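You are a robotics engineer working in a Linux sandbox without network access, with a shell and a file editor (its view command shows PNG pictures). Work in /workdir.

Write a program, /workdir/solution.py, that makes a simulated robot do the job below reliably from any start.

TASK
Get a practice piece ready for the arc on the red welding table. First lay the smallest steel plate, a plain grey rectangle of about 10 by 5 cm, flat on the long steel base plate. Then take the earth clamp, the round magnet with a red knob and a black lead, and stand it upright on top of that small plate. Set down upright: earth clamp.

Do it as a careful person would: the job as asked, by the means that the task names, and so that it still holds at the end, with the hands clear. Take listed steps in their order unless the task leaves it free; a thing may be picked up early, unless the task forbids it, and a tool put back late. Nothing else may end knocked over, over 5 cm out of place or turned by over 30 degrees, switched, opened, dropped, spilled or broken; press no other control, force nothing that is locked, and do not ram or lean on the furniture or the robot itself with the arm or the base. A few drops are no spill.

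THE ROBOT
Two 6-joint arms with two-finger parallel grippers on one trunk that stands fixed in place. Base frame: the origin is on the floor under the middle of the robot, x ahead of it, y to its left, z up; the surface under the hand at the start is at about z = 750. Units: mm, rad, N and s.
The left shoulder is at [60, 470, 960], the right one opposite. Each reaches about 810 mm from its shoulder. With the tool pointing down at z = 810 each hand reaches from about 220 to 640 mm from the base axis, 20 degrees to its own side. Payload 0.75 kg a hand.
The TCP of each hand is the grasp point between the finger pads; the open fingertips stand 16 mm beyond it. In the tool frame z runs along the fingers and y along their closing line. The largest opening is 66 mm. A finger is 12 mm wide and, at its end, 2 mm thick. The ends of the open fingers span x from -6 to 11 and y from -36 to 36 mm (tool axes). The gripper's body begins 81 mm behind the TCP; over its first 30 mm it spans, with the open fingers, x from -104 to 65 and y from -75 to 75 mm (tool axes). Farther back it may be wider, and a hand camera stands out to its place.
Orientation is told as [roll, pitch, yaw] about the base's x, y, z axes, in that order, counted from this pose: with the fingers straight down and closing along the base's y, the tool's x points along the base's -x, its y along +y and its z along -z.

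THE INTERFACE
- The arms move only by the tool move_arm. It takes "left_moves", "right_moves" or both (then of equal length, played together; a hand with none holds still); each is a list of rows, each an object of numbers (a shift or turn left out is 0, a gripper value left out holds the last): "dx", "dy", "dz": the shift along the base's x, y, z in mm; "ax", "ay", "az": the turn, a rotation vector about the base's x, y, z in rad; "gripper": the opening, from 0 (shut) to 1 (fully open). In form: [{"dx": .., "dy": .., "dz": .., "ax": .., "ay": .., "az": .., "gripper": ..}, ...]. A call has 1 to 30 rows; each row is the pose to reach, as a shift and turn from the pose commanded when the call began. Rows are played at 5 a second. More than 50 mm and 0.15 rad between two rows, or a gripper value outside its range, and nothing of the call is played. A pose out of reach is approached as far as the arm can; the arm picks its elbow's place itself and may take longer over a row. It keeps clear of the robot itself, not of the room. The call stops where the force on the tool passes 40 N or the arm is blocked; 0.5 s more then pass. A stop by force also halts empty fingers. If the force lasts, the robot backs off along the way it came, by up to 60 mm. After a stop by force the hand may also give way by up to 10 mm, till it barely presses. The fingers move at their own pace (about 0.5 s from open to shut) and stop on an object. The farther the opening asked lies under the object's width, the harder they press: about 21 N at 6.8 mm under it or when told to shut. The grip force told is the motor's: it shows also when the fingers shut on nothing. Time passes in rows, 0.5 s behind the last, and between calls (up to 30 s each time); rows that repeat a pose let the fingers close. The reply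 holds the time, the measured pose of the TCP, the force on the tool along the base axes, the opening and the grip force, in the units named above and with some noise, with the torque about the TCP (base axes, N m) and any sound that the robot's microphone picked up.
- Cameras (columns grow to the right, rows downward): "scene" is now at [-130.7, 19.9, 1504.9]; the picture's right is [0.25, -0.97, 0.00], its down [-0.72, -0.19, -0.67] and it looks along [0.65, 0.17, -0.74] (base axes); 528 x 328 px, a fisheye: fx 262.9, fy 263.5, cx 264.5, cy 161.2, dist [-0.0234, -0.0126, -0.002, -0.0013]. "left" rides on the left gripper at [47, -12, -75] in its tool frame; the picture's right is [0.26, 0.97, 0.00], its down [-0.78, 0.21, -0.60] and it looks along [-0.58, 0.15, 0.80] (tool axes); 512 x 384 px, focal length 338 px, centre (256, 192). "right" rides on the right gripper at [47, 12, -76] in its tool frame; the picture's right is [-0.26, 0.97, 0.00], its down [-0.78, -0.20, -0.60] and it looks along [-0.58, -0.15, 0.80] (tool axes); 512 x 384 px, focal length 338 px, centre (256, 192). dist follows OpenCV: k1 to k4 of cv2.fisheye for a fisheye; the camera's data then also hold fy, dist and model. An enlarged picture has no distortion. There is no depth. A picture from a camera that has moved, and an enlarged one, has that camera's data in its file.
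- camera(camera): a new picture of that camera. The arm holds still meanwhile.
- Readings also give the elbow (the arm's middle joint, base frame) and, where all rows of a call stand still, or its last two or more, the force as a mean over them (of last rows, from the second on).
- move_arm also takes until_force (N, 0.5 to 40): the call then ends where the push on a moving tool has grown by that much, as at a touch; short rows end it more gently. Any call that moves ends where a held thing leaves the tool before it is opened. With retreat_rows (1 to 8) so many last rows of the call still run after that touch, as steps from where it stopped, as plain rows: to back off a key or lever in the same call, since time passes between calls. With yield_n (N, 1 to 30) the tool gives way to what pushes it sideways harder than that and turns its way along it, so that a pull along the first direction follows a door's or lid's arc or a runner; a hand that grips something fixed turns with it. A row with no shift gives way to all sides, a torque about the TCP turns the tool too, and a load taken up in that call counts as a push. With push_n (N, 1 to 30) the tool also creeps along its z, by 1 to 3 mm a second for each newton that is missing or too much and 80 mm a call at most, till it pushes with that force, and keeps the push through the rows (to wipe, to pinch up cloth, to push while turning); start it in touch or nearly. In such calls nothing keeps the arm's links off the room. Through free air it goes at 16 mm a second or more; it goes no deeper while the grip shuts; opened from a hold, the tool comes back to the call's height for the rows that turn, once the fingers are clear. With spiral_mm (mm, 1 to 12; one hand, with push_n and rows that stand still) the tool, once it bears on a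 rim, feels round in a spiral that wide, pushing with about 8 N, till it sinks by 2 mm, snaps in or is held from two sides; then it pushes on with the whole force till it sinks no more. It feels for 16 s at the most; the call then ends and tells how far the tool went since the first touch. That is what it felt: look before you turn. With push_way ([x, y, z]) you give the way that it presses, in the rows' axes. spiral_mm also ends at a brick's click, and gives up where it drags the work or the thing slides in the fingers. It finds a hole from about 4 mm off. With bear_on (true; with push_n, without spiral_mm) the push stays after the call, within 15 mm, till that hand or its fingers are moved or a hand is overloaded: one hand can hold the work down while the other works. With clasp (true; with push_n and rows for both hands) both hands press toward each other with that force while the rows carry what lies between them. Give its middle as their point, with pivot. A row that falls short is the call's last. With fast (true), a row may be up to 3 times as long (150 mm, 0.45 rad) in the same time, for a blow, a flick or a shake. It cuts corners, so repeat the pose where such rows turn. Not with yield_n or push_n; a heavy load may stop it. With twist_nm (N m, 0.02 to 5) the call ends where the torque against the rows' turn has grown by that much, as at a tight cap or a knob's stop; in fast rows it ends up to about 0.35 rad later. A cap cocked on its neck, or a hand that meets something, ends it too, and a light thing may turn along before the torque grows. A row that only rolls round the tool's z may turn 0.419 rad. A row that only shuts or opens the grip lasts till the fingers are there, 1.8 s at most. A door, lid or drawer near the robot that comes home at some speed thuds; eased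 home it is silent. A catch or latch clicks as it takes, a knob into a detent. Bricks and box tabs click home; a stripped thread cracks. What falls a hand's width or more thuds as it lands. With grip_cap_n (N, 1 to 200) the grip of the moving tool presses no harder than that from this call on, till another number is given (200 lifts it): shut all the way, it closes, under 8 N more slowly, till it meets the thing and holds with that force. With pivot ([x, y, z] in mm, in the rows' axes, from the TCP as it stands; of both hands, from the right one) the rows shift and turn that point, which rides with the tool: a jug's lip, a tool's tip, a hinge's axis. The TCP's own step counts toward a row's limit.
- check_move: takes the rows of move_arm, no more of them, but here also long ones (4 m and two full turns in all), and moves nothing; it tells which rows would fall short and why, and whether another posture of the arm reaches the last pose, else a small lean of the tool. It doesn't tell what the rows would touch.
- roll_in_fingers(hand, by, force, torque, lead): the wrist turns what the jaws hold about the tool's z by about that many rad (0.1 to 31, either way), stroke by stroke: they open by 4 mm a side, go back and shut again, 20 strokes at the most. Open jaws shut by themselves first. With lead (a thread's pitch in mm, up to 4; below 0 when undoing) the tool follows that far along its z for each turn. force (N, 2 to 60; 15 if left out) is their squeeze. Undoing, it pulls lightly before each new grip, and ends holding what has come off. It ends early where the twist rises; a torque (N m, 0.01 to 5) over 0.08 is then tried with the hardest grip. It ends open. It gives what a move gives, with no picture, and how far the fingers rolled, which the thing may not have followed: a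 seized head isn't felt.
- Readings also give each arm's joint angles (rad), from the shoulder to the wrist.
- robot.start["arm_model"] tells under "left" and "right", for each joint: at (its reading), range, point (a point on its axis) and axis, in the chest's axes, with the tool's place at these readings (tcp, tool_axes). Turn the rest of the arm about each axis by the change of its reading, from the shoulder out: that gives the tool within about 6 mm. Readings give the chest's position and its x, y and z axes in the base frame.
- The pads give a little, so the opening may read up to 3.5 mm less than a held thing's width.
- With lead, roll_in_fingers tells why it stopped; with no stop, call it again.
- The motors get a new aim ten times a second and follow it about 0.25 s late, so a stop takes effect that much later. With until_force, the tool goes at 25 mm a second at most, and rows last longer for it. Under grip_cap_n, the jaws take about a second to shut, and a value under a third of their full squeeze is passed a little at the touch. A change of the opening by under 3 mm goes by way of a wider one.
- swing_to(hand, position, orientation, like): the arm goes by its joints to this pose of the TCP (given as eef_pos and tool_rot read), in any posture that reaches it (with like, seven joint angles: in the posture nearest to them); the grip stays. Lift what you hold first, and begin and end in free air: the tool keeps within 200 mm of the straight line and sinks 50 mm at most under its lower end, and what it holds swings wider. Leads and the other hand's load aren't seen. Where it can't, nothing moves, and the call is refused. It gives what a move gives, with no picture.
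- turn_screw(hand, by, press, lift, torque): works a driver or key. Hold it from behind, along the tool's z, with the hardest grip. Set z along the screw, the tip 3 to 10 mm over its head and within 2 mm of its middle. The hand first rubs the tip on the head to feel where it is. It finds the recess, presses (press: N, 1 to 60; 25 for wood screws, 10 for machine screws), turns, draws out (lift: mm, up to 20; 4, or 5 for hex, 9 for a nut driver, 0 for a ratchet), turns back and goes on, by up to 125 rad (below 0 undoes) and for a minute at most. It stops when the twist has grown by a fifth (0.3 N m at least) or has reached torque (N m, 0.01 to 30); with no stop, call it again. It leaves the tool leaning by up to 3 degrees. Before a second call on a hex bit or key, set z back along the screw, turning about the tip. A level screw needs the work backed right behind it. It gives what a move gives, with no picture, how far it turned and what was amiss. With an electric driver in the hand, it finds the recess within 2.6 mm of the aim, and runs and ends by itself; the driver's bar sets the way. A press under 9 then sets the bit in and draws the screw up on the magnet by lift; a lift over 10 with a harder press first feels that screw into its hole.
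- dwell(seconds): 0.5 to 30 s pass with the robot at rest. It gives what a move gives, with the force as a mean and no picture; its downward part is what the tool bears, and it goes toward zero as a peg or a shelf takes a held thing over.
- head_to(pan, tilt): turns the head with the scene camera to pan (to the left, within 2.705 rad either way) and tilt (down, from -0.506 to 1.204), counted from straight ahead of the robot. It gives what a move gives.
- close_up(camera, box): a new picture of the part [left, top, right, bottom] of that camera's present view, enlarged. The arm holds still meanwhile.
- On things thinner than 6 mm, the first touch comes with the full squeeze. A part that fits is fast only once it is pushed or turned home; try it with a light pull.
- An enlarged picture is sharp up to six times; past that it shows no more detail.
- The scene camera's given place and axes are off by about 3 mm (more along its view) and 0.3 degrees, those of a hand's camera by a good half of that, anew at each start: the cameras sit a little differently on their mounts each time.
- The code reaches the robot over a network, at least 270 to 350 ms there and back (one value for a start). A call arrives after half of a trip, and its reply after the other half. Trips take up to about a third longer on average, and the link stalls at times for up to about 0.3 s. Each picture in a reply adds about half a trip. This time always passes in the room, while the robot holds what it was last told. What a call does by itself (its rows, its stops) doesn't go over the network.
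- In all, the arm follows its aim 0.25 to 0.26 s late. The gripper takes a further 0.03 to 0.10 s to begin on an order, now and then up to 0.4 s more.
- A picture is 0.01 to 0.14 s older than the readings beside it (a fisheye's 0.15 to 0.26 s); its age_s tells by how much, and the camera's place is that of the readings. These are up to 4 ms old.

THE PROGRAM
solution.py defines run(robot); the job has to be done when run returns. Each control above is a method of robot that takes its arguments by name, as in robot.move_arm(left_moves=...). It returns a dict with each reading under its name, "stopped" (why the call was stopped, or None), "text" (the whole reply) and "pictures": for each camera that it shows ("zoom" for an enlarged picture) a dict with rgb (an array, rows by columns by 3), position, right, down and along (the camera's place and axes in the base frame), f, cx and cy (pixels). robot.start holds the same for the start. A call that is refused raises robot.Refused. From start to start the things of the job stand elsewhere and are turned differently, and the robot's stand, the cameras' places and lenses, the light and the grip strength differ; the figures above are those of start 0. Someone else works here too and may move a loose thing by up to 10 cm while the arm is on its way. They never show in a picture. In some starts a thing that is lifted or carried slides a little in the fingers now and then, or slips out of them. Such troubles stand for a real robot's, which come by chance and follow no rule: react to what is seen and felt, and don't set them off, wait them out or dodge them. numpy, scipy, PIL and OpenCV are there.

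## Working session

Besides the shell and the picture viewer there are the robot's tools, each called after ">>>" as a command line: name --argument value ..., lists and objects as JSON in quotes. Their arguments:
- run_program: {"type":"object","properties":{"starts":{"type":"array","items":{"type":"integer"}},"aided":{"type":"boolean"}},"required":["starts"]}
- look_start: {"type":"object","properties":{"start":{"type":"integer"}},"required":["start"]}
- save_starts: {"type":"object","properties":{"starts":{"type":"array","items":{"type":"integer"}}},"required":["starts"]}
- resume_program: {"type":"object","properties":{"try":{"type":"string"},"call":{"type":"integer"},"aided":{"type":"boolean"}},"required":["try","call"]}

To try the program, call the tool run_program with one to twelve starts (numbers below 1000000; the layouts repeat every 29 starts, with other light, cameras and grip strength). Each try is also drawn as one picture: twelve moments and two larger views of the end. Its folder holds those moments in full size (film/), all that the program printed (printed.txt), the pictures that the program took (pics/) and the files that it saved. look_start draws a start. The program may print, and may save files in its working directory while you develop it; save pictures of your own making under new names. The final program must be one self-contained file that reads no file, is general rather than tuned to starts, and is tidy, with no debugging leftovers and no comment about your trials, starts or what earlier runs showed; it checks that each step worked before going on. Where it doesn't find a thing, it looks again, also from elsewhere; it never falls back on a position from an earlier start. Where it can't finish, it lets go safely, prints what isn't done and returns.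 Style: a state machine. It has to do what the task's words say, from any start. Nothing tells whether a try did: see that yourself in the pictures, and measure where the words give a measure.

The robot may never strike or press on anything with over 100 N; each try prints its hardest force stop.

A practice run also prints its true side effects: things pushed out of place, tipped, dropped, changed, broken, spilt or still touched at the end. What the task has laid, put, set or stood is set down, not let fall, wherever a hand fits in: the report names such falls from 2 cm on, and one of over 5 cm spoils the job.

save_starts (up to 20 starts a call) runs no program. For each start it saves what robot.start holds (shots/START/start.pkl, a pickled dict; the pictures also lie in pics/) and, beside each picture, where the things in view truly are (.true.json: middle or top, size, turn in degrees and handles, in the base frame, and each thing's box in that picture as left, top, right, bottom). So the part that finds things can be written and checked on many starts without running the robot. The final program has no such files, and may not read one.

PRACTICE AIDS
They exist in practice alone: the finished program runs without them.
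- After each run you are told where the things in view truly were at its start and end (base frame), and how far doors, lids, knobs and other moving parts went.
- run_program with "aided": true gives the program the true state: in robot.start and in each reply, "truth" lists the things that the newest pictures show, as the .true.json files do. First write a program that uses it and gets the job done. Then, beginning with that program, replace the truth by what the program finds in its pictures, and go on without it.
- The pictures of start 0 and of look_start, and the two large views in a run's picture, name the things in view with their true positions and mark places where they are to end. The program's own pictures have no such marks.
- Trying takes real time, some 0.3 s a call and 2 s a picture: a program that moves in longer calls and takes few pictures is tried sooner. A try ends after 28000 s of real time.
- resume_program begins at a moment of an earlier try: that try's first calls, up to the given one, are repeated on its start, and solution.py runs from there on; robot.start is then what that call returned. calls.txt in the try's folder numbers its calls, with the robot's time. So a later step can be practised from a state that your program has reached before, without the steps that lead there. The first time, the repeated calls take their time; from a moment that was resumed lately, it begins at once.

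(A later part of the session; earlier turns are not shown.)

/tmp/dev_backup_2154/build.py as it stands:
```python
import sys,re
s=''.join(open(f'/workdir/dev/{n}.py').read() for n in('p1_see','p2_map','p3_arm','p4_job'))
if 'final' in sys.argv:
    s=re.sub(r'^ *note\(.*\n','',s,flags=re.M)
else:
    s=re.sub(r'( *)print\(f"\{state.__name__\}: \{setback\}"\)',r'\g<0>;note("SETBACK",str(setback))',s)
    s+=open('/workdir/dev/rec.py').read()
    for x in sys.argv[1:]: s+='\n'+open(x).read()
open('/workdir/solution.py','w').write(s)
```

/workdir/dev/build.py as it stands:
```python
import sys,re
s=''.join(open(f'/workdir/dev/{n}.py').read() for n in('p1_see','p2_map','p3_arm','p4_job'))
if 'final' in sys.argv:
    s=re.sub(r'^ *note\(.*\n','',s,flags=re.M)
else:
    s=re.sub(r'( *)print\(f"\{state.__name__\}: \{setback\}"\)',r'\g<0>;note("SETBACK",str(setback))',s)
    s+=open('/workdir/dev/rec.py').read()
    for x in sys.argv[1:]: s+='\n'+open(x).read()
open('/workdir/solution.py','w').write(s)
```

```bash
cd /workdir && python3 dev/build.py final && wc solution.py && cat solution.py | sed -n 1,420p
```

```text
 1283  6996 60418 solution.py
"""Lay the small steel plate on the base plate, then stand the earth clamp on it.

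The head camera maps the table.  Hand pictures are matched to that map to learn where
the hand truly is, and each thing is measured again just before it is gripped or used.
Lengths are in mm.  A hand pose is [x, y, z, yaw, pitch, roll]; pitch < 0 leans the tips forward.
"""
import copy
from dataclasses import dataclass, replace

import cv2
import numpy as np
from scipy import ndimage
from scipy.spatial.transform import Rotation

TABLE = 750.0
AREA = np.array([[170.0, -480.0], [850.0, 520.0]])     # the part of the table that is mapped
STAND_FRONT, STAND_HEIGHTS = 177.5, (790.0, 833.0)     # the robot's stand overhangs the table

BASE_SIZE = np.array([470.0, 185.0, 8.0])
COUPON_SIZE = np.array([100.0, 50.0, 6.0])             # the small plate
KNOB_HEIGHT, KNOB_WIDTH = 47.0, 32.0                   # where the clamp is gripped
KNOB_RINGS = np.array([(13, 37), (16, 43), (16, 52), (13, 56)], float)     # radius, height
NECK_RINGS = np.array([(12, 14), (12, 23)], float)
DISC_RINGS = np.array([(24, 0), (23.5, 14)], float)

UP = np.array([0.0, 0.0, 1.0])


# ---------------------------------------------------------------- geometry

def unit(v):
    return v / np.maximum(np.linalg.norm(v, axis=-1, keepdims=True), 1e-9)


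def turn(vector):
    return Rotation.from_rotvec(vector).as_matrix()


def turn_vector(matrix):
    return Rotation.from_matrix(matrix).as_rotvec()


def wrap(angle, period=2 * np.pi):
    return (angle + period / 2) % period - period / 2


def heading(yaw):
    return np.stack([np.cos(yaw), np.sin(yaw), np.zeros_like(yaw, float)], -1)


def lattice(*ranges):
    return np.stack(np.meshgrid(*ranges, indexing="ij"), -1).astype(float)


def square(centre, half):
    return centre[:3] + lattice([-half, half], [-half, half], [0]).reshape(-1, 3)


def tool_axes(yaw, pitch, roll=0.0):
    """The tool's x, y and z as columns."""
    yaw, pitch, roll = np.broadcast_arrays(yaw, pitch, roll)
    pitch, roll = pitch[..., None], roll[..., None]
    ahead, left = heading(yaw), heading(yaw + np.pi / 2)
    side, up = np.cos(roll) * left + np.sin(roll) * UP, np.cos(roll) * UP - np.sin(roll) * left
    cos, sin = np.cos(pitch), np.sin(pitch)
    return np.stack([sin * up - cos * ahead, side, -sin * ahead - cos * up], -1)


def climb(score, start, spread, blurs):
    """Cross-entropy search for the best score(tries, blur), from blurred to sharp."""
    random = np.random.default_rng(0)
    mean, cover = np.array(start, float), np.diag(np.square(spread))
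    for blur in np.repeat(blurs, 6):
        tries = random.multivariate_normal(mean, cover, 40 * len(mean), check_valid="ignore")
        best = tries[np.argsort(-score(tries, blur))[:5 * len(mean)]]
        cover = 0.45 * cover + 0.55 * (best - mean).T @ (best - mean) / len(best)
        mean = best.mean(0)
    return mean


@dataclass
class Slab:
    """A steel plate: the middle of its top face, the way of its long side, and its tilt as a turn."""
    top: np.ndarray
    yaw: float
    size: np.ndarray
    tilt: tuple = (0.0, 0.0, 0.0)

    def axes(self):
        return turn(self.tilt) @ turn(self.yaw * UP)

    def local(self, points):
        return (points - self.top) @ self.axes()

    def outside(self, points):
        """How far points lie outside the outline; negative within it."""
        return (abs(self.local(points)) - self.size / 2)[..., :2].max(-1)

    def corners(self):
        box = lattice([-0.5, 0.5], [-0.5, 0.5], [-1, 0]).reshape(-1, 3)
        return self.top + (box * self.size) @ self.axes().T


@dataclass
class Clamp:
    """The earth clamp: the middle of its knob and the way from its foot to the knob."""
    knob: np.ndarray
    axis: np.ndarray

    def foot(self):
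        return self.knob - KNOB_HEIGHT * self.axis

    def tilt(self):
        return np.arccos(np.clip(self.axis[2], -1, 1))

    def hull(self):
        across = unit(np.cross(self.axis, [0.6, 0.8, 0.1]))
        ring = turn(np.outer(np.arange(12) * np.pi / 6, self.axis)) @ across
        return np.concatenate([self.foot() + z * self.axis + r * ring
                               for r, z in np.r_[DISC_RINGS, KNOB_RINGS]])


# ---------------------------------------------------------------- pictures

def blurred(image, sigma):
    return cv2.GaussianBlur(image, (0, 0), float(sigma)).reshape(image.shape)


def lookup(image, pixels):
    """Bilinear samples of an image at an array of (column, row) places."""
    places = pixels.reshape(-1, pixels.shape[-2], 2).astype(np.float32)
    values = cv2.remap(image, places, None, cv2.INTER_LINEAR)
    return values.reshape(pixels.shape[:-1] + image.shape[2:])


def edge_field(rgb):
    """Edge strength from 0 to 1, as a vector at twice the angle of the edge's normal."""
    down, right = np.gradient(blurred(np.sqrt(rgb.astype(np.float32)), 0.8), axis=(0, 1))
    field = np.stack([(right ** 2 - down ** 2).sum(-1), (2 * right * down).sum(-1)], -1)
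    strength = np.sqrt(np.linalg.norm(field, axis=-1, keepdims=True))
    return field / (strength * (strength + 0.25) + 1e-6)


def roughness(rgb):
    """Fine detail from 0 to 1; soft shadows and sheen don't count."""
    tone = np.sqrt(rgb.astype(np.float32))
    detail = np.linalg.norm(blurred(tone, 0.9) - blurred(tone, 1.5), axis=-1)
    return detail ** 2 / (detail ** 2 + 0.01)


def redness(rgb):
    log = np.log(rgb.astype(np.float32) + 10)
    return log[..., 0] - log[..., 1:].max(-1)


class View:
    """A pinhole picture, its camera's place, and which pixels are not covered."""

    def __init__(self, picture):
        self.rgb = np.ascontiguousarray(picture["rgb"])
        self.pos = np.array(picture["position"], float)
        axes = np.transpose([picture[name] for name in ("right", "down", "along")])
        self.axes = Rotation.from_matrix(axes).as_matrix()
        self.focal = picture["f"]
        self.centre = np.array([picture["cx"], picture["cy"]]) - 0.5
        self.free = np.zeros(self.rgb.shape[:2], np.uint8)
        self.free[4:-4, 4:-4] = 255
        self.layers = {}

    def placed(self, pos, axes):
        other = copy.copy(self)
        other.pos, other.axes = pos, axes
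        return other

    def project(self, points):
        local = (points - self.pos) @ self.axes
        return self.centre + self.focal * local[..., :2] / np.maximum(local[..., 2:], 1.0)

    def without(self, points, margin=5):
        """This view with the convex body round the points marked as covering it."""
        other = copy.copy(self)
        other.free = self.free.copy()
        hull = cv2.convexHull(self.project(points).round().astype(np.int32))
        cv2.fillConvexPoly(other.free, hull, 0)
        cv2.polylines(other.free, [hull], True, 0, 2 * margin + 1)
        return other

    def shows(self, points):
        shown = lookup(self.free, self.project(points)) > 250
        ray = self.pos - points
        for height in STAND_HEIGHTS:
            share = (height - points[..., 2]) / np.maximum(ray[..., 2], 1.0)
            shown &= (share < 0) | (points[..., 0] + share * ray[..., 0] > STAND_FRONT + 3)
        return shown

    def colours(self, points, step):
        """The colours of a grid of points that lie step mm apart."""
        pixels = step * self.focal / np.linalg.norm(self.pos - points.mean((0, 1)))
        return lookup(self.layer(np.copy, np.clip(round(0.7 * pixels) / 2, 0.3, 3)), self.project(points))

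    def layer(self, kind, blur):
        if (kind, blur) not in self.layers:
            self.layers[kind, blur] = blurred(kind(self.rgb), blur)
        return self.layers[kind, blur]

    def edge_match(self, pixels, normals, blur):
        """How strong the picture's edges are at these pixels, across these unit normals."""
        field = lookup(self.layer(edge_field, blur), pixels)
        x, y = normals[..., 0], normals[..., 1]
        return np.maximum(field[..., 0] * (x * x - y * y) + field[..., 1] * 2 * x * y, 0)


# ---------------------------------------------------------------- finding things

def level_grid(centre, reach, step):
    span = np.arange(-reach, reach + step / 2, step)
    return centre + lattice(span, span, [0])[:, :, 0]


def within(points, centre, reach):
    on_table = ((points[..., :2] > AREA[0]) & (points[..., :2] < AREA[1] - 70)).all(-1)
    return on_table & (np.linalg.norm(points - centre, axis=-1) <= reach)


def find_stand(view):
    """How far ahead, and how skew, the head camera shows the stand's front edge."""
    across = np.linspace(-250, 350, 120)

    def score(tries, blur):
        x, y, z = np.broadcast_arrays(STAND_FRONT + tries[:, :1] - tries[:, 1:] * across, across, STAND_HEIGHTS[1])
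        pixels, red = view.project(np.stack([x, y, z], -1)), view.layer(redness, blur)
        return (lookup(red, pixels - [0, blur]) - lookup(red, pixels + [0, blur])).mean(-1)

    return climb(score, [0, 0], [5.0, 0.006], [3, 1])


def search_slab(view, size, centre, reach, step, plain):
    """Rectangles of that size near centre, seen from above; the likeliest first."""
    points = level_grid(centre, step * np.ceil((reach + 0.6 * size[0]) / step), step)
    shown = cv2.erode(view.shows(points).astype(np.float32), np.ones((7, 7)))
    rgb = view.colours(points, step)
    layers = np.dstack([edge_field(rgb), plain * roughness(rgb), shown])
    near = within(points, centre, reach).astype(np.uint8)
    middle, (length, width) = len(points) // 2, (size[:2] / step / 2).round().astype(int)
    inner = (2 * width - 9, 2 * length - 9)
    found = []
    for yaw in np.linspace(0, np.pi, int(1.5 * length), endpoint=False):
        spin = cv2.getRotationMatrix2D((middle, middle), -np.degrees(yaw), 1)
        first, second, rough, seen = cv2.split(cv2.warpAffine(layers, spin, shown.shape))
        across = first * np.cos(2 * yaw) - second * np.sin(2 * yaw)
        weakness = 0.0
        for axis, sign, away, half in ((1, 1, width, length), (0, -1, length, width)):
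            line = cv2.dilate(np.maximum(sign * across, 0), np.ones(np.roll((3, 1), axis)))
            line = cv2.blur(seen * line + (1 - seen) * 0.45, np.roll((2 * half - 1, 1), axis).tolist())
            weak = 0.25 / (line * line + 1e-3)
            weakness = weakness + np.roll(weak, away, axis) + np.roll(weak, -away, axis)
        share = cv2.blur(seen, inner)
        score = 1 / np.sqrt(weakness) - cv2.blur(seen * rough, inner) / (abs(share) + 1e-6)
        score[(share < 0.2) | (cv2.warpAffine(near, spin, shown.shape) == 0)] = -1
        cell = np.unravel_index(score.argmax(), score.shape)
        top = centre + turn(yaw * UP) @ np.r_[np.array(cell) - middle, 0] * step
        found.append((score[cell], Slab(top, yaw, size)))
    slabs = []
    for score, slab in sorted(found, key=lambda pair: -pair[0]):
        if score > 0.25 and all(np.linalg.norm(slab.top - other.top) > 15 for other in slabs):
            slabs.append(slab)
    return slabs[:3]


def fit_slab(view, slab, spread=3.0):
    """How clear each visible side is, and the slab, once it is laid onto the picture's edges."""
    lines, ways, sides = [], [], []
    for side, outward in enumerate(heading(np.arange(4) * np.pi / 2)):
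        way = np.cross(UP, outward)
        edge = (outward + np.linspace(-0.92, 0.92, 24)[:, None] * way) * slab.size / 2
        facing = (slab.local(view.pos) - edge[0]) @ outward > 0
        for depth in (0, slab.size[2]) if facing else (0,):
            lines.append(edge - depth * UP)
            ways.append([way])
            sides.append(side)
    lines, ways, sides = np.array(lines), np.array(ways), np.array(sides)
    shown = view.shows(slab.top + lines @ slab.axes().T)

    def match(tries, blur):
        axes = turn(-tries[:, 2:] * UP)[:, None] @ turn(slab.tilt).T
        points = np.c_[tries[:, :2], np.full(len(tries), slab.top[2])][:, None, None] + lines @ axes
        pixels = view.project(points)
        along = unit(view.project(points + ways @ axes) - pixels)
        return shown * view.edge_match(pixels, along[..., ::-1] * [1, -1], blur)

    scale = view.focal / np.linalg.norm(slab.top - view.pos)
    blurs = np.maximum(np.round(np.array([2.0, 1.0, 0.4]) * scale), 0.7)
    best = climb(lambda tries, blur: match(tries, blur).sum((1, 2)), [*slab.top[:2], slab.yaw],
                 [spread, spread, 1.7 * spread / slab.size[0]], blurs)
    counts = shown.sum(-1)
    clear = match(best[None], blurs[-1])[0].sum(-1) / np.maximum(counts, 1)
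    visible = [clear[(sides == side) & (counts > 4)].max() for side in set(sides[counts > 4])]
    fitted = replace(slab, top=np.r_[best[:2], slab.top[2]], yaw=best[2])
    return np.array(visible if len(visible) > 2 else [0.0]), fitted


def slid(view, point, height):
    """The point at that height which looks to be in the same place."""
    return view.pos + (point - view.pos) * (height - view.pos[2]) / (point[..., 2:] - view.pos[2])


def find_base(view, earlier):
    """The base plate; where it was seen earlier, one side may be hidden."""
    if earlier:
        sides, base = fit_slab(view, earlier)
        if np.sort(sides)[-3:].min() > 0.4:
            return base
    centre = np.r_[AREA.mean(0), TABLE + BASE_SIZE[2]]
    for guess in search_slab(view, BASE_SIZE, centre, 330, 5.0, plain=False):
        sides, base = fit_slab(view, guess)
        if sides.min() > 0.3:
            return base
    return None


def resting(view, base, guess):
    """The small plate as it would lie there: on the base plate, propped on its edge, or on the table."""
    place = base.local(guess.top)
    side = (abs(place) - base.size / 2)[:2].argmax()
    outward, out = np.sign(place[side]) * base.axes()[:, side], base.outside(guess.top)
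    half = abs(outward @ turn(guess.yaw * UP)) @ COUPON_SIZE / 2
    slope = BASE_SIZE[2] / (out + half) if 0 < out < half else 0.0
    level = base.top[2] - slope * out if out < half else TABLE
    tilt = tuple(slope * np.cross(UP, outward))
    return Slab(slid(view, guess.top, level + COUPON_SIZE[2]), guess.yaw, COUPON_SIZE, tilt)


def find_coupon(view, base, near, reach):
    """The plain rectangle near that place."""
    level = (base.top[2] if base.outside(near) < 0 else TABLE) + COUPON_SIZE[2]
    for guess in search_slab(view, COUPON_SIZE, np.r_[near[:2], level], reach, 2.0, plain=True):
        _, rough = fit_slab(view, resting(view, base, guess))
        sides, coupon = fit_slab(view, resting(view, base, rough), 1.5)
        if sides.min() > 0.25 and sides.mean() > 0.52:
            return coupon
    return None


def off_rim(view, base):
    """The view without the base plate's own edges."""
    rims = np.array([replace(base, size=base.size + [grow, grow, 0]).corners() for grow in (-5, 5)])
    rims = rims.reshape(2, 2, 2, 2, 3)
    for side in (*rims.swapaxes(0, 1), *rims.swapaxes(0, 2)):
        view = view.without(side.reshape(-1, 3), 1)
    return view


def confirm_coupon(view, guess):
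    """The small plate where it is expected; there a side may be faint or hidden."""
    fits = []
    for spread, turned in ((1.5, 0), (1.5, -0.025), (1.5, 0.025), (7, 0), (7, -0.15), (7, 0.15)):
        _, rough = fit_slab(view, replace(guess, yaw=guess.yaw + turned), spread)
        sides, coupon = fit_slab(view, rough, 1.5)
        score = np.sqrt(np.sort(sides)[-3:]).mean() ** 2
        fits.append((score + 0.1 * sides.sum() - np.linalg.norm(coupon.top - guess.top) / 120, score, coupon))
    _, score, coupon = max(fits, key=lambda fit: fit[0])
    return coupon if score > 0.4 else None


def outline(view, knobs, axes, rings):
    """Points on the outline of a turned part of the clamp, and their normals in the picture."""
    sight = knobs + axes * (rings[:, 1].mean() - KNOB_HEIGHT) - view.pos
    lean = rings[:, 0].max() / np.linalg.norm(sight, axis=-1)[:, None, None]
    first = unit(np.cross(sight, view.axes[:, 1]))
    normals = heading(np.arange(36) * np.pi / 18) @ np.stack([first, np.cross(unit(sight), first), first], 1)
    normals -= lean * unit(sight)[:, None]
    along = (normals * axes[:, None]).sum(-1, keepdims=True)
    radial = normals - along * axes[:, None]
    ring = rings[(along * rings[:, 1] + np.linalg.norm(radial, axis=-1, keepdims=True) * rings[:, 0]).argmax(-1)]
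    points = knobs[:, None] + axes[:, None] * (ring[..., 1:] - KNOB_HEIGHT) + unit(radial) * ring[..., :1]
    return points, unit(normals @ view.axes[:, :2])


def clamp_match(view, knobs, axes, blur):
    """How well the knob, the neck and the disc of each guess lie on the picture's edges."""
    matches = []
    for rings, red, covers in ((KNOB_RINGS, True, ()), (NECK_RINGS, True, ((0, 19),)),
                               (DISC_RINGS, False, ((0, 19), (-28, 13))),
                               (DISC_RINGS[1:], False, ((0, 19), (-28, 13)))):
        points, normals = outline(view, knobs, axes, rings)
        usual = points.mean(0)
        shown = view.shows(usual)
        for height, radius in covers:
            ball = (knobs + height * axes).mean(0) - view.pos
            shown &= np.linalg.norm(np.cross(unit(usual - view.pos), ball), axis=-1) > radius
        pixels = view.project(points)
        if red:
            inside, outside = (lookup(view.layer(redness, blur), pixels + side * blur * normals) for side in (-1, 1))
            match = np.tanh((inside - outside) / 0.3)
        else:
            match = view.edge_match(pixels, normals, blur)
        matches.append((match * shown).sum(-1) / max(shown.sum(), 14))
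    return np.array(matches)


def fit_clamp(view, guess, shift, depth, tilt):
    """The clamp's pose near a guess (within about these spreads), and the fit's score."""
    sight = unit(guess.knob - view.pos)
    first = unit(np.cross(sight, view.axes[:, 1]))
    ways = np.array([first, np.cross(sight, first), sight])
    sideways = unit(np.cross(guess.axis, first))
    leans = np.array([sideways, np.cross(guess.axis, sideways)])

    def poses(tries):
        return guess.knob + tries[:, :3] @ ways, unit(guess.axis + tries[:, 3:] @ leans)

    def score(tries, blur):
        return np.average(clamp_match(view, *poses(tries), blur), 0, [2.0, 0.7, 1.0, 1.0])

    scale = view.focal / np.linalg.norm(guess.knob - view.pos)
    blurs = np.maximum(np.round(np.minimum([2.0, 1.0, 0.5, 0.3], shift) * scale), 1)
    best = climb(score, np.zeros(5), [shift, shift, depth, tilt, tilt], blurs)[None]
    knobs, axes = poses(best)
    return score(best, blurs[-1])[0], Clamp(knobs[0], axes[0])
```

```bash
cd /workdir && sed -n 420,850p solution.py
```

```text
def red_spots(view, centre, reach, count):
    """The places on the level through centre that stand out most as small red things."""
    points = level_grid(centre, reach + 40, 2.0)
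    red = redness(view.colours(points, 2.0))
    score = blurred(red, 4) - 0.6 * blurred(red, 12)
    score[~view.shows(points) | ~within(points, centre, reach)] = -9
    spots = []
    for _ in range(count):
        spots.append(points.reshape(-1, 3)[score.argmax()])
        score[np.linalg.norm(points - spots[-1], axis=-1) < 45] = -9
    return spots


def find_clamp(view, near, reach, depth):
    """The standing clamp whose knob looks to be near that place, give or take depth along the sight."""
    points = level_grid(near, reach + 20, 2.0)
    disc = cv2.getStructuringElement(cv2.MORPH_ELLIPSE, (11, 11))
    red = blurred(cv2.erode(redness(view.colours(points, 2.0)), disc), 1.5)
    red[~view.shows(points) | ~within(points, near, reach)] = -9
    score, clamp = fit_clamp(view, Clamp(points.reshape(-1, 3)[red.argmax()], UP), 3.0, depth, 0.06)
    return clamp if score > 0.45 else None


# ---------------------------------------------------------------- the table

def texture(rgb, valid, fine, coarse):
    """Marks of a middling size in brightness and hue, at an even contrast."""
    log = np.log(rgb.astype(np.float32) + 8)
    layers = np.stack([log.mean(-1), 1.5 * (log[..., 0] - log[..., 2])], -1)
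    weight = valid.astype(np.float32)[..., None]

    def smooth(image, sigma):
        return blurred(image * weight, sigma) / np.maximum(blurred(weight, sigma), 1e-3)

    band = smooth(layers, fine) - smooth(layers, coarse)
    return weight * band / np.sqrt(smooth((band * band).sum(-1, keepdims=True), 1.5 * coarse) + 0.006 ** 2)


class Table:
    """The head camera's picture of the table, with the plates that lie on it."""
    CELL = 3.0
    CLUTTER = 32.0     # how high anything unknown is taken to stand

    def __init__(self, view, base, coupon, clamp):
        self.view, self.base, self.clamp = view, base, clamp
        self.slabs = [slab for slab in (base, coupon) if slab]
        points = self.grid(*AREA, self.CELL)
        edges = np.linalg.norm(lookup(view.layer(edge_field, 0.3), view.project(points)), axis=-1)
        busy = (edges > np.where(base.outside(points) < -12, 0.65, 0.75)) & view.shows(points - [6, 0, 0])
        for slab in self.slabs:
            for level in (slab.top[2], slab.top[2] - slab.size[2]):
                busy &= abs(slab.outside(slid(view, points, level))) > 9
        self.to_marks = self.CELL * ndimage.distance_transform_edt(~busy)
        busy = ndimage.binary_fill_holes(ndimage.binary_closing(busy, np.ones((5, 5))))
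        labels, _ = ndimage.label(ndimage.binary_opening(busy, np.ones((3, 3))))
        bulky = (labels > 0) & (np.bincount(labels.ravel())[labels] * self.CELL ** 2 > 900)
        self.to_clutter = self.CELL * ndimage.distance_transform_edt(~bulky)

    def grid(self, low, high, step):
        low, high = np.maximum(low, AREA[0]), np.minimum(high, AREA[1])
        points = lattice(np.arange(low[0], high[0], step), np.arange(low[1], high[1], step), [TABLE])[:, :, 0]
        for slab in self.slabs:
            points[slab.outside(points) < 0, 2] = slab.top[2]
        return points

    def at(self, layer, points):
        cells = np.clip((points[..., :2] - AREA[0]) / self.CELL + 0.5, 0, np.array(layer.shape) - 1).astype(int)
        return layer[cells[..., 0], cells[..., 1]]

    def clearance(self, points, things):
        """The gap between each set of points and the nearest of the named things."""
        height, gap = points[..., 2], np.full(points.shape[:-1], 99.0)
        if "clutter" in things:
            gap = np.minimum(gap, np.maximum(self.at(self.to_clutter, points), height - TABLE - self.CLUTTER))
        if "base" in things:
            gap = np.minimum(gap, np.maximum(self.base.outside(points), height - self.base.top[2]))
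        if "stand" in things:
            under, over = STAND_HEIGHTS[0] - height, height - STAND_HEIGHTS[1]
            gap = np.minimum(gap, np.maximum(points[..., 0] - STAND_FRONT, np.maximum(under, over)))
        if "clamp" in things and self.clamp:
            away = points - self.clamp.knob
            gap = np.minimum(gap, np.maximum(np.linalg.norm(away[..., :2], axis=-1) - 24, away[..., 2] - 10))
        return gap.min(-1)

    def seen(self, view, points):
        """The colours of points on the table, and which of them can be trusted."""
        rgb, ray = lookup(view.rgb, view.project(points)), view.pos - points
        valid = view.shows(points) & (np.linalg.norm(ray[..., :2], axis=-1) < 2.6 * ray[..., 2])
        for slab in self.slabs:
            valid &= (points[..., 2] >= slab.top[2]) | (slab.outside(slid(view, points, slab.top[2])) > 1.5)
        valid &= self.at(self.to_clutter, points) > 0
        return rgb, valid & (rgb.max(-1) > 55) & (rgb.min(-1) < 240)

    def footprint(self, view):
        height = view.pos[2] - TABLE
        middle = view.pos + view.axes[:, 2] * height / max(-view.axes[2, 2], 0.67)
        return middle[:2] - 1.5 * height - 30, middle[:2] + 1.5 * height + 30

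    def search_turn(self, view, pivot):
        """The turn about the pivot, up to 11 degrees, that best lays the view on the map."""
        points = self.grid(*self.footprint(view), 2.0)
        known = texture(*self.seen(self.view, points), 2, 6)
        rgb, valid = self.seen(view, points)
        if valid.sum() < 900:
            return np.zeros(3)
        pick = np.linspace(0, valid.sum() - 1, 900).astype(int)
        marks, places = texture(rgb, valid, 2, 6)[valid][pick], points[valid][pick]
        tries = lattice(*[np.linspace(-0.19, 0.19, 21)] * 3).reshape(-1, 3)
        tries = tries[np.linalg.norm(tries, axis=1) < 0.2]
        scores = []
        for turns in np.array_split(turn(tries), 10):
            eyes = (pivot + turns @ (view.pos - pivot))[:, None]
            rays = (places - view.pos) @ turns.transpose(0, 2, 1)
            hits = eyes + rays * (places[:, 2:] - eyes[..., 2:]) / rays[..., 2:]
            scores.append((lookup(known, (hits - points[0, 0])[..., 1::-1] / 2) * marks).sum((1, 2)))
        return tries[np.concatenate(scores).argmax()]

    def register(self, view, pivot, prior, first_turn):
        """The turn about the pivot and the shift that lay the view on the map, and their likeness."""
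        change = np.r_[first_turn, 0, 0, 0]
        for step, fine, coarse, rounds in ((3.0, 1.5, 4.5, 6), (2.0, 1, 4, 5), (1.25, 1, 4, 4)):
            points = self.grid(*self.footprint(view), step)
            map_rgb, map_valid = self.seen(self.view, points)
            for _ in range(rounds):
                spin = turn(change[:3])
                moved = view.placed(pivot + spin @ (view.pos - pivot) + change[3:], spin @ view.axes)
                rgb, valid = self.seen(moved, points)
                valid &= map_valid
                inner = cv2.erode(valid.astype(np.uint8), np.ones((3, 3))) > 0
                if inner.sum() * step ** 2 < 1500:
                    return change, 0.0
                old, new = texture(map_rgb, valid, fine, coarse), texture(rgb, valid, fine, coarse)
                both, old_power, new_power = (blurred(product.sum(-1), 2 * coarse)[inner]
                                              for product in (old * new, old * old, new * new))
                likeness = both / np.sqrt(old_power * new_power + 1e-6)
                by_x, by_y = (slope[inner] for slope in np.gradient((old + new) / 2, step, axis=(0, 1)))
                ray = points[inner] - moved.pos
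                slope = np.stack([by_x, by_y, -(by_x * ray[:, :1] + by_y * ray[:, 1:2]) / ray[:, 2:]], -1)
                lever = (points[inner] - pivot - change[3:])[:, None]
                jacobian = np.concatenate([np.cross(lever, slope), slope], -1).reshape(-1, 6)
                misfit = (new - old)[inner].ravel()
                weight = np.repeat(np.clip(likeness, 0.05, 1) ** 3, 2) / (1 + misfit ** 2) * 0.05 / fine ** 2
                weighted = jacobian.T * weight
                update = np.linalg.solve(weighted @ jacobian + prior, weighted @ misfit - prior @ change)
                change = np.r_[turn_vector(turn(update[:3]) @ spin), change[3:] + update[3:]]
        return change, likeness.mean()


# ---------------------------------------------------------------- the arms

class Setback(Exception):
    """A step did not work; the job goes on from a new look at the table."""


ARM_LENGTH, HAND_LENGTH = 606.0, 200.0     # shoulder to wrist when stretched, wrist to TCP
FINGER_TIP = 16.0


def finger_points(opening, sign, margin=0.0):
    """Points on one finger, in the tool frame."""
    tip = lattice([-8, 7], [0, 3], [FINGER_TIP]).reshape(-1, 3)
    root = lattice([-23, 17], [0, 31 + margin], [-55]).reshape(-1, 3)
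    return (np.linspace(tip, root, 6).reshape(-1, 3) + [0, opening / 2, 0]) * [1, sign, 1]


HAND_BODY = np.concatenate([lattice(np.linspace(-104, 65, 8), np.linspace(-75, 75, 7), [-81]).reshape(-1, 3),
                            lattice([32, 62], [-26, 0, 26], [-62]).reshape(-1, 3)])
OPEN_HAND = np.concatenate([finger_points(66, 1), finger_points(66, -1), HAND_BODY])


def pack(points, yaw=0.0, pitch=0.0, roll=0.0):
    return np.stack(np.broadcast_arrays(*np.moveaxis(points, -1, 0), yaw, pitch, roll), -1)


def axes_of(poses):
    return tool_axes(*np.moveaxis(poses[..., 3:], -1, 0))


def placed(points, poses):
    """Points of the tool frame in the base frame, for each pose."""
    return poses[..., None, :3] + points @ np.swapaxes(axes_of(poses), -1, -2)


def raised(pose, height):
    return pose + pack(height * UP)


class Arm:
    """One arm.  Its poses are true ones: the readings, corrected by the joints' offsets."""
    JOINTS = [0, 1, 3, 4, 5, 6]
    LAG = np.radians([0, 0.6, 0.4, 0, 0, 0])     # how far friction keeps each joint behind its aim
    TRAVEL_HEIGHT = 930.0

    def __init__(self, rig, side):
        self.rig, self.side = rig, side
        start = rig.robot.start
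        model, chest, axes = start["arm_model"][side], start["chest position"], np.array(start["chest axes"])
        self.home = np.array(model["at"])[self.JOINTS]
        self.pivots = np.array(model["point"])[self.JOINTS] @ axes + chest
        self.shafts = unit(np.array(model["axis"])[self.JOINTS] @ axes)
        self.tcp = np.array(model["tcp"]) @ axes + chest
        self.tool = Rotation.from_matrix((np.array(model["tool_axes"]) @ axes).T).as_matrix()
        self.shoulder = self.pivots[1]
        self.offset = np.zeros(6)
        self.way = np.zeros(6)     # the way each joint last went, from -1 to 1
        self.calibrated = False
        pos, tool = self.read_frame()
        camera = View(start["pictures"][side])
        self.camera_pos, self.camera_axes = (camera.pos - pos) @ tool, tool.T @ camera.axes

    def reading(self, name):
        return self.rig.readings[f"{self.side}_{name}"]

    def read_frame(self):
        lean = Rotation.from_euler("xyz", self.reading("tool_rot")).as_matrix()
        return np.array(self.reading("eef_pos")), lean @ tool_axes(0.0, 0.0)

    def forward(self, angles):
        """The TCP, the tool's axes and the Jacobian (turn, shift) at these joint angles."""
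        spin, shift, shafts, pivots = np.eye(3), np.zeros(3), [], []
        for shaft, pivot, angle in zip(self.shafts, self.pivots, angles - self.home):
            shafts.append(spin @ shaft)
            pivots.append(spin @ pivot + shift)
            step = turn(shafts[-1] * angle)
            spin, shift = step @ spin, step @ (shift - pivots[-1]) + pivots[-1]
        pos = spin @ self.tcp + shift
        return pos, spin @ self.tool, np.r_[np.transpose(shafts), np.cross(shafts, pos - pivots).T]

    def inverse(self, pos, tool, angles):
        scale = np.repeat([200.0, 1.0], 3)
        for _ in range(30):
            here, axes, jacobian = self.forward(angles)
            error = np.r_[turn_vector(tool @ axes.T), pos - here] * scale
            if np.linalg.norm(error) < 0.02:
                break
            jacobian = jacobian * scale[:, None]
            step = np.linalg.solve(jacobian.T @ jacobian + 25 * np.eye(6), jacobian.T @ error)
            angles = angles + np.clip(step, -0.3, 0.3)
        return angles

    def motors(self, pos, tool):
        return self.inverse(pos, tool, np.array(self.reading("joint angles"))[self.JOINTS])

    def frame(self):
        return self.forward(self.motors(*self.read_frame()) + self.offset)[:2]

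    def bearing(self, points):
        return np.arctan2(points[..., 1] - self.shoulder[1], points[..., 0] - self.shoulder[0])

    def short_of(self, pose, distance, yaw):
        """The pose drawn in along a line of that yaw: the hand sags less if its last corrections reach out."""
        bearing = self.bearing(pose)
        return pose - pack(distance * heading(bearing + wrap(yaw - bearing, np.pi)))

    def pose(self):
        pos, tool = self.frame()
        yaw = self.bearing(pos) + wrap(np.arctan2(-tool[0, 1], tool[1, 1]) - self.bearing(pos))
        return pack(pos, yaw, np.arcsin(-tool[:, 2] @ heading(yaw)), np.arcsin(tool[2, 1]))

    def strain(self, poses):
        """How awkward poses are: stretched out, the wrist straight or wound up, the tool leaning."""
        fingers = axes_of(poses)[..., 2]
        wrist = poses[..., :3] - HAND_LENGTH * fingers
        reach, bearing = np.linalg.norm(wrist - self.shoulder, axis=-1), self.bearing(wrist)
        slope = np.arcsin((wrist[..., 2] - self.shoulder[2]) / reach) - np.arccos(np.minimum(reach / ARM_LENGTH, 1))
        forearm = np.cos(slope)[..., None] * heading(bearing) + np.sin(slope)[..., None] * UP
        bend = np.arccos(np.clip((forearm * fingers).sum(-1), -1, 1))
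        excess = np.stack([(reach - 535) / 17, (reach - 596) / 0.5, (0.45 - bend) / 0.08, (bend - 1.9) / 0.05,
                           (abs(poses[..., 3] - bearing) - 2.4) / 0.1])
        return (np.maximum(excess, 0) ** 2).sum(0) + 8 * abs(poses[..., 4])

    def play(self, rows):
        stopped = self.rig.call("move_arm", **{f"{self.side}_moves": rows})["stopped"]
        if stopped:
            self.way = np.zeros(6)
            raise Setback(f"the {self.side} arm {stopped}")

    def move(self, *goals, step=32.0):
        """Go through the goals on straight lines, in rows of step mm, aiming ahead of the joints' lag."""
        pos, tool = self.read_frame()
        here, path, ways = self.pose(), [self.motors(pos, tool) + self.offset], [self.way]
        for goal in goals:
            rows = max(np.linalg.norm((goal - here)[:3]) / step, np.linalg.norm((goal - here)[3:]) / 0.11, 1)
            for pose in np.linspace(here, goal, int(np.ceil(rows)) + 1)[1:]:
                path.append(self.inverse(pose[:3], axes_of(pose), path[-1]))
                ways.append(np.clip(ways[-1] + (path[-1] - path[-2]) / 0.002, -1, 1))
            here = goal
        path, ways = np.array(path[1:] + path[-1:]), np.array(ways + ways[-1:])
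        aims = path - self.offset + ((ways[:-1] + ways[1:]) / 2 - ways[0]) * self.LAG
        self.way = ways[-1]
        for part in np.array_split(aims, len(aims) // 30 + 1):
            frames = [self.forward(aim)[:2] for aim in part]
            self.play([dict(zip(("dx", "dy", "dz", "ax", "ay", "az"),
                                np.r_[point - pos, turn_vector(axes @ tool.T)].tolist())) for point, axes in frames])
            pos, tool = frames[-1]

    def settle(self, goal, step=25.0, tolerance=1.5):
        """Move, then make up for what the soft joints fall short by."""
        for _ in range(5):
            pos, tool = self.frame()
            lean = np.linalg.norm(turn_vector(tool @ axes_of(goal).T))
            if max(np.linalg.norm(pos - goal[:3]), 120 * lean) < tolerance:
                return
            self.move(goal, step=step)
            step = min(step, 8.0)
        if np.linalg.norm(self.pose()[:3] - goal[:3]) > 10 + tolerance:
            raise Setback(f"the {self.side} hand does not get to its place")

    def touch_down(self, pose):
        """Come down on the pose without rising again; how far above it the hand met something."""
        for height in (18, 14, 11, 9, 7):
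            above = self.pose()[2] - pose[2]
            if above > max(height - 6, 4):
                self.move(raised(pose, min(height, above - 1)), step=6)
        return self.feel_down(pose[2])

    def feel_down(self, height):
        """Sink in small steps till the hand stays behind; how far above that height it did."""
        stalled = 0
        for _ in range(36):
            before = self.pose()[2]
            self.play([{"dz": -2.5}] * 2)
            above = self.pose()[2] - height
            push = self.reading("force")[2]
            stalled = stalled + 1 if before - self.pose()[2] < 0.7 and push > 2 else 0
            if stalled >= (2 if above < 4.5 else 5) or (stalled and push > 18):
                self.play([{"dz": 2.5 * stalled + 3}] * 2)
                return above
            if above < -12:
                break
        raise Setback("nothing was felt under the hand")

    def grip(self, opening):
        self.play([{"gripper": opening}] * 4)

    def holds(self, width):
        return abs(self.reading("gripper_width") - width) < 4.5

    def cover(self, view):
        """The view without what this hand hides."""
        pos, tool = self.frame()
        for sign in (1, -1):
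            view = view.without(pos + finger_points(self.reading("gripper_width"), sign, 5) @ tool.T)
        return view

    def look(self, table, held=None):
        """A hand picture, put where the map says it was taken; this corrects the offsets."""
        picture = View(self.rig.call("camera", camera=self.side)["pictures"][self.side])
        tool = picture.axes @ self.camera_axes.T
        motors = self.motors(picture.pos - tool @ self.camera_pos, tool)

        def place(view):
            pos, tool, _ = self.forward(motors + self.offset)
            return view.placed(pos + tool @ self.camera_pos, tool @ self.camera_axes)

        pos, tool, jacobian = self.forward(motors + self.offset)
        view = self.cover(place(picture))
        ground = view if held is None else view.without(pos + held @ tool.T)
        for lost in (False, True) if self.calibrated and held is None else (not self.calibrated,):
            spread = np.radians(5.0 if lost else 0.8)
            prior = np.linalg.inv(jacobian @ jacobian.T * spread ** 2 + np.diag(np.repeat([1e-5, 1.0], 3)))
            first_turn = table.search_turn(ground, pos) if lost else np.zeros(3)
            change, likeness = table.register(ground, pos, prior, first_turn)
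            if likeness > 0.35:
                self.offset = self.inverse(pos + change[3:], turn(change[:3]) @ tool, motors + self.offset) - motors
                self.calibrated = True
                break
        return place(view)

    def rise(self):
        pose = self.pose()
        if pose[2] < self.TRAVEL_HEIGHT - 40:
            back = -axes_of(pose)[:, 2]
            self.move(pose + pack(back * (self.TRAVEL_HEIGHT - 10 - pose[2]) / back[2]), step=14)

    def hover(self, table, pose):
        """Travel to high over the pose, and on the first visit find out where the hand is."""
        self.rise()
        outward = heading(self.bearing(pose))
        distance = (pose[:3] - self.shoulder) @ outward
        high = np.r_[(pose[:3] - outward * max(distance - 520, 0))[:2], self.TRAVEL_HEIGHT]
        for turned, shift in ((0.5, 0), (0, 50), (1, -40)):
            if self.calibrated:
                break
            self.move(pack(high + [shift, 0, 0], turned * self.bearing(pose)))
            self.look(table)
        if not self.calibrated:
            raise Setback(f"the {self.side} hand's pictures don't match the table")
        self.move(pack(high, pose[3]))

    def park(self):
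        place = np.array([330.0, self.shoulder[1], 1000.0])
        if np.linalg.norm(self.pose()[:3] - place) > 60:
            self.rise()
            self.move(pack(place))


class Rig:
    """The robot with its newest readings, and its head camera."""

    def __init__(self, robot):
        self.robot, self.readings = robot, dict(robot.start)
        self.arms = [Arm(self, side) for side in ("right", "left")]
        self.head, self.head_error = None, (0.0, 0.0)

    def call(self, control, **arguments):
        try:
            reply = getattr(self.robot, control)(**arguments)
        except self.robot.Refused as refusal:
            raise Setback(f"{control} was refused: {refusal}") from refusal
        self.readings.update(reply)
        return reply

    def aim_head(self, pan, tilt):
        """Turn the head, and true its camera up on the front edge of the robot's own stand."""
        self.call("head_to", pan=pan, tilt=tilt)
        self.call("dwell", seconds=0.5)
        self.head, self.head_error = self.call("camera", camera="scene")["pictures"]["scene"], (0.0, 0.0)
        self.head_error = find_stand(self.overview())

    def overview(self):
        return self.zoom(lattice([215, 800], [-400, 0, 460], [TABLE]).reshape(-1, 3))

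    def zoom(self, points):
        """An enlarged head picture that holds the points."""
        head = self.head
        local = (points - head["position"]) @ np.transpose([head["right"], head["down"], head["along"]])
        angle = np.arctan2(np.linalg.norm(local[:, :2], axis=1), local[:, 2])
        angle = angle * np.polyval(np.r_[head["dist"][::-1], 1], angle ** 2)
```

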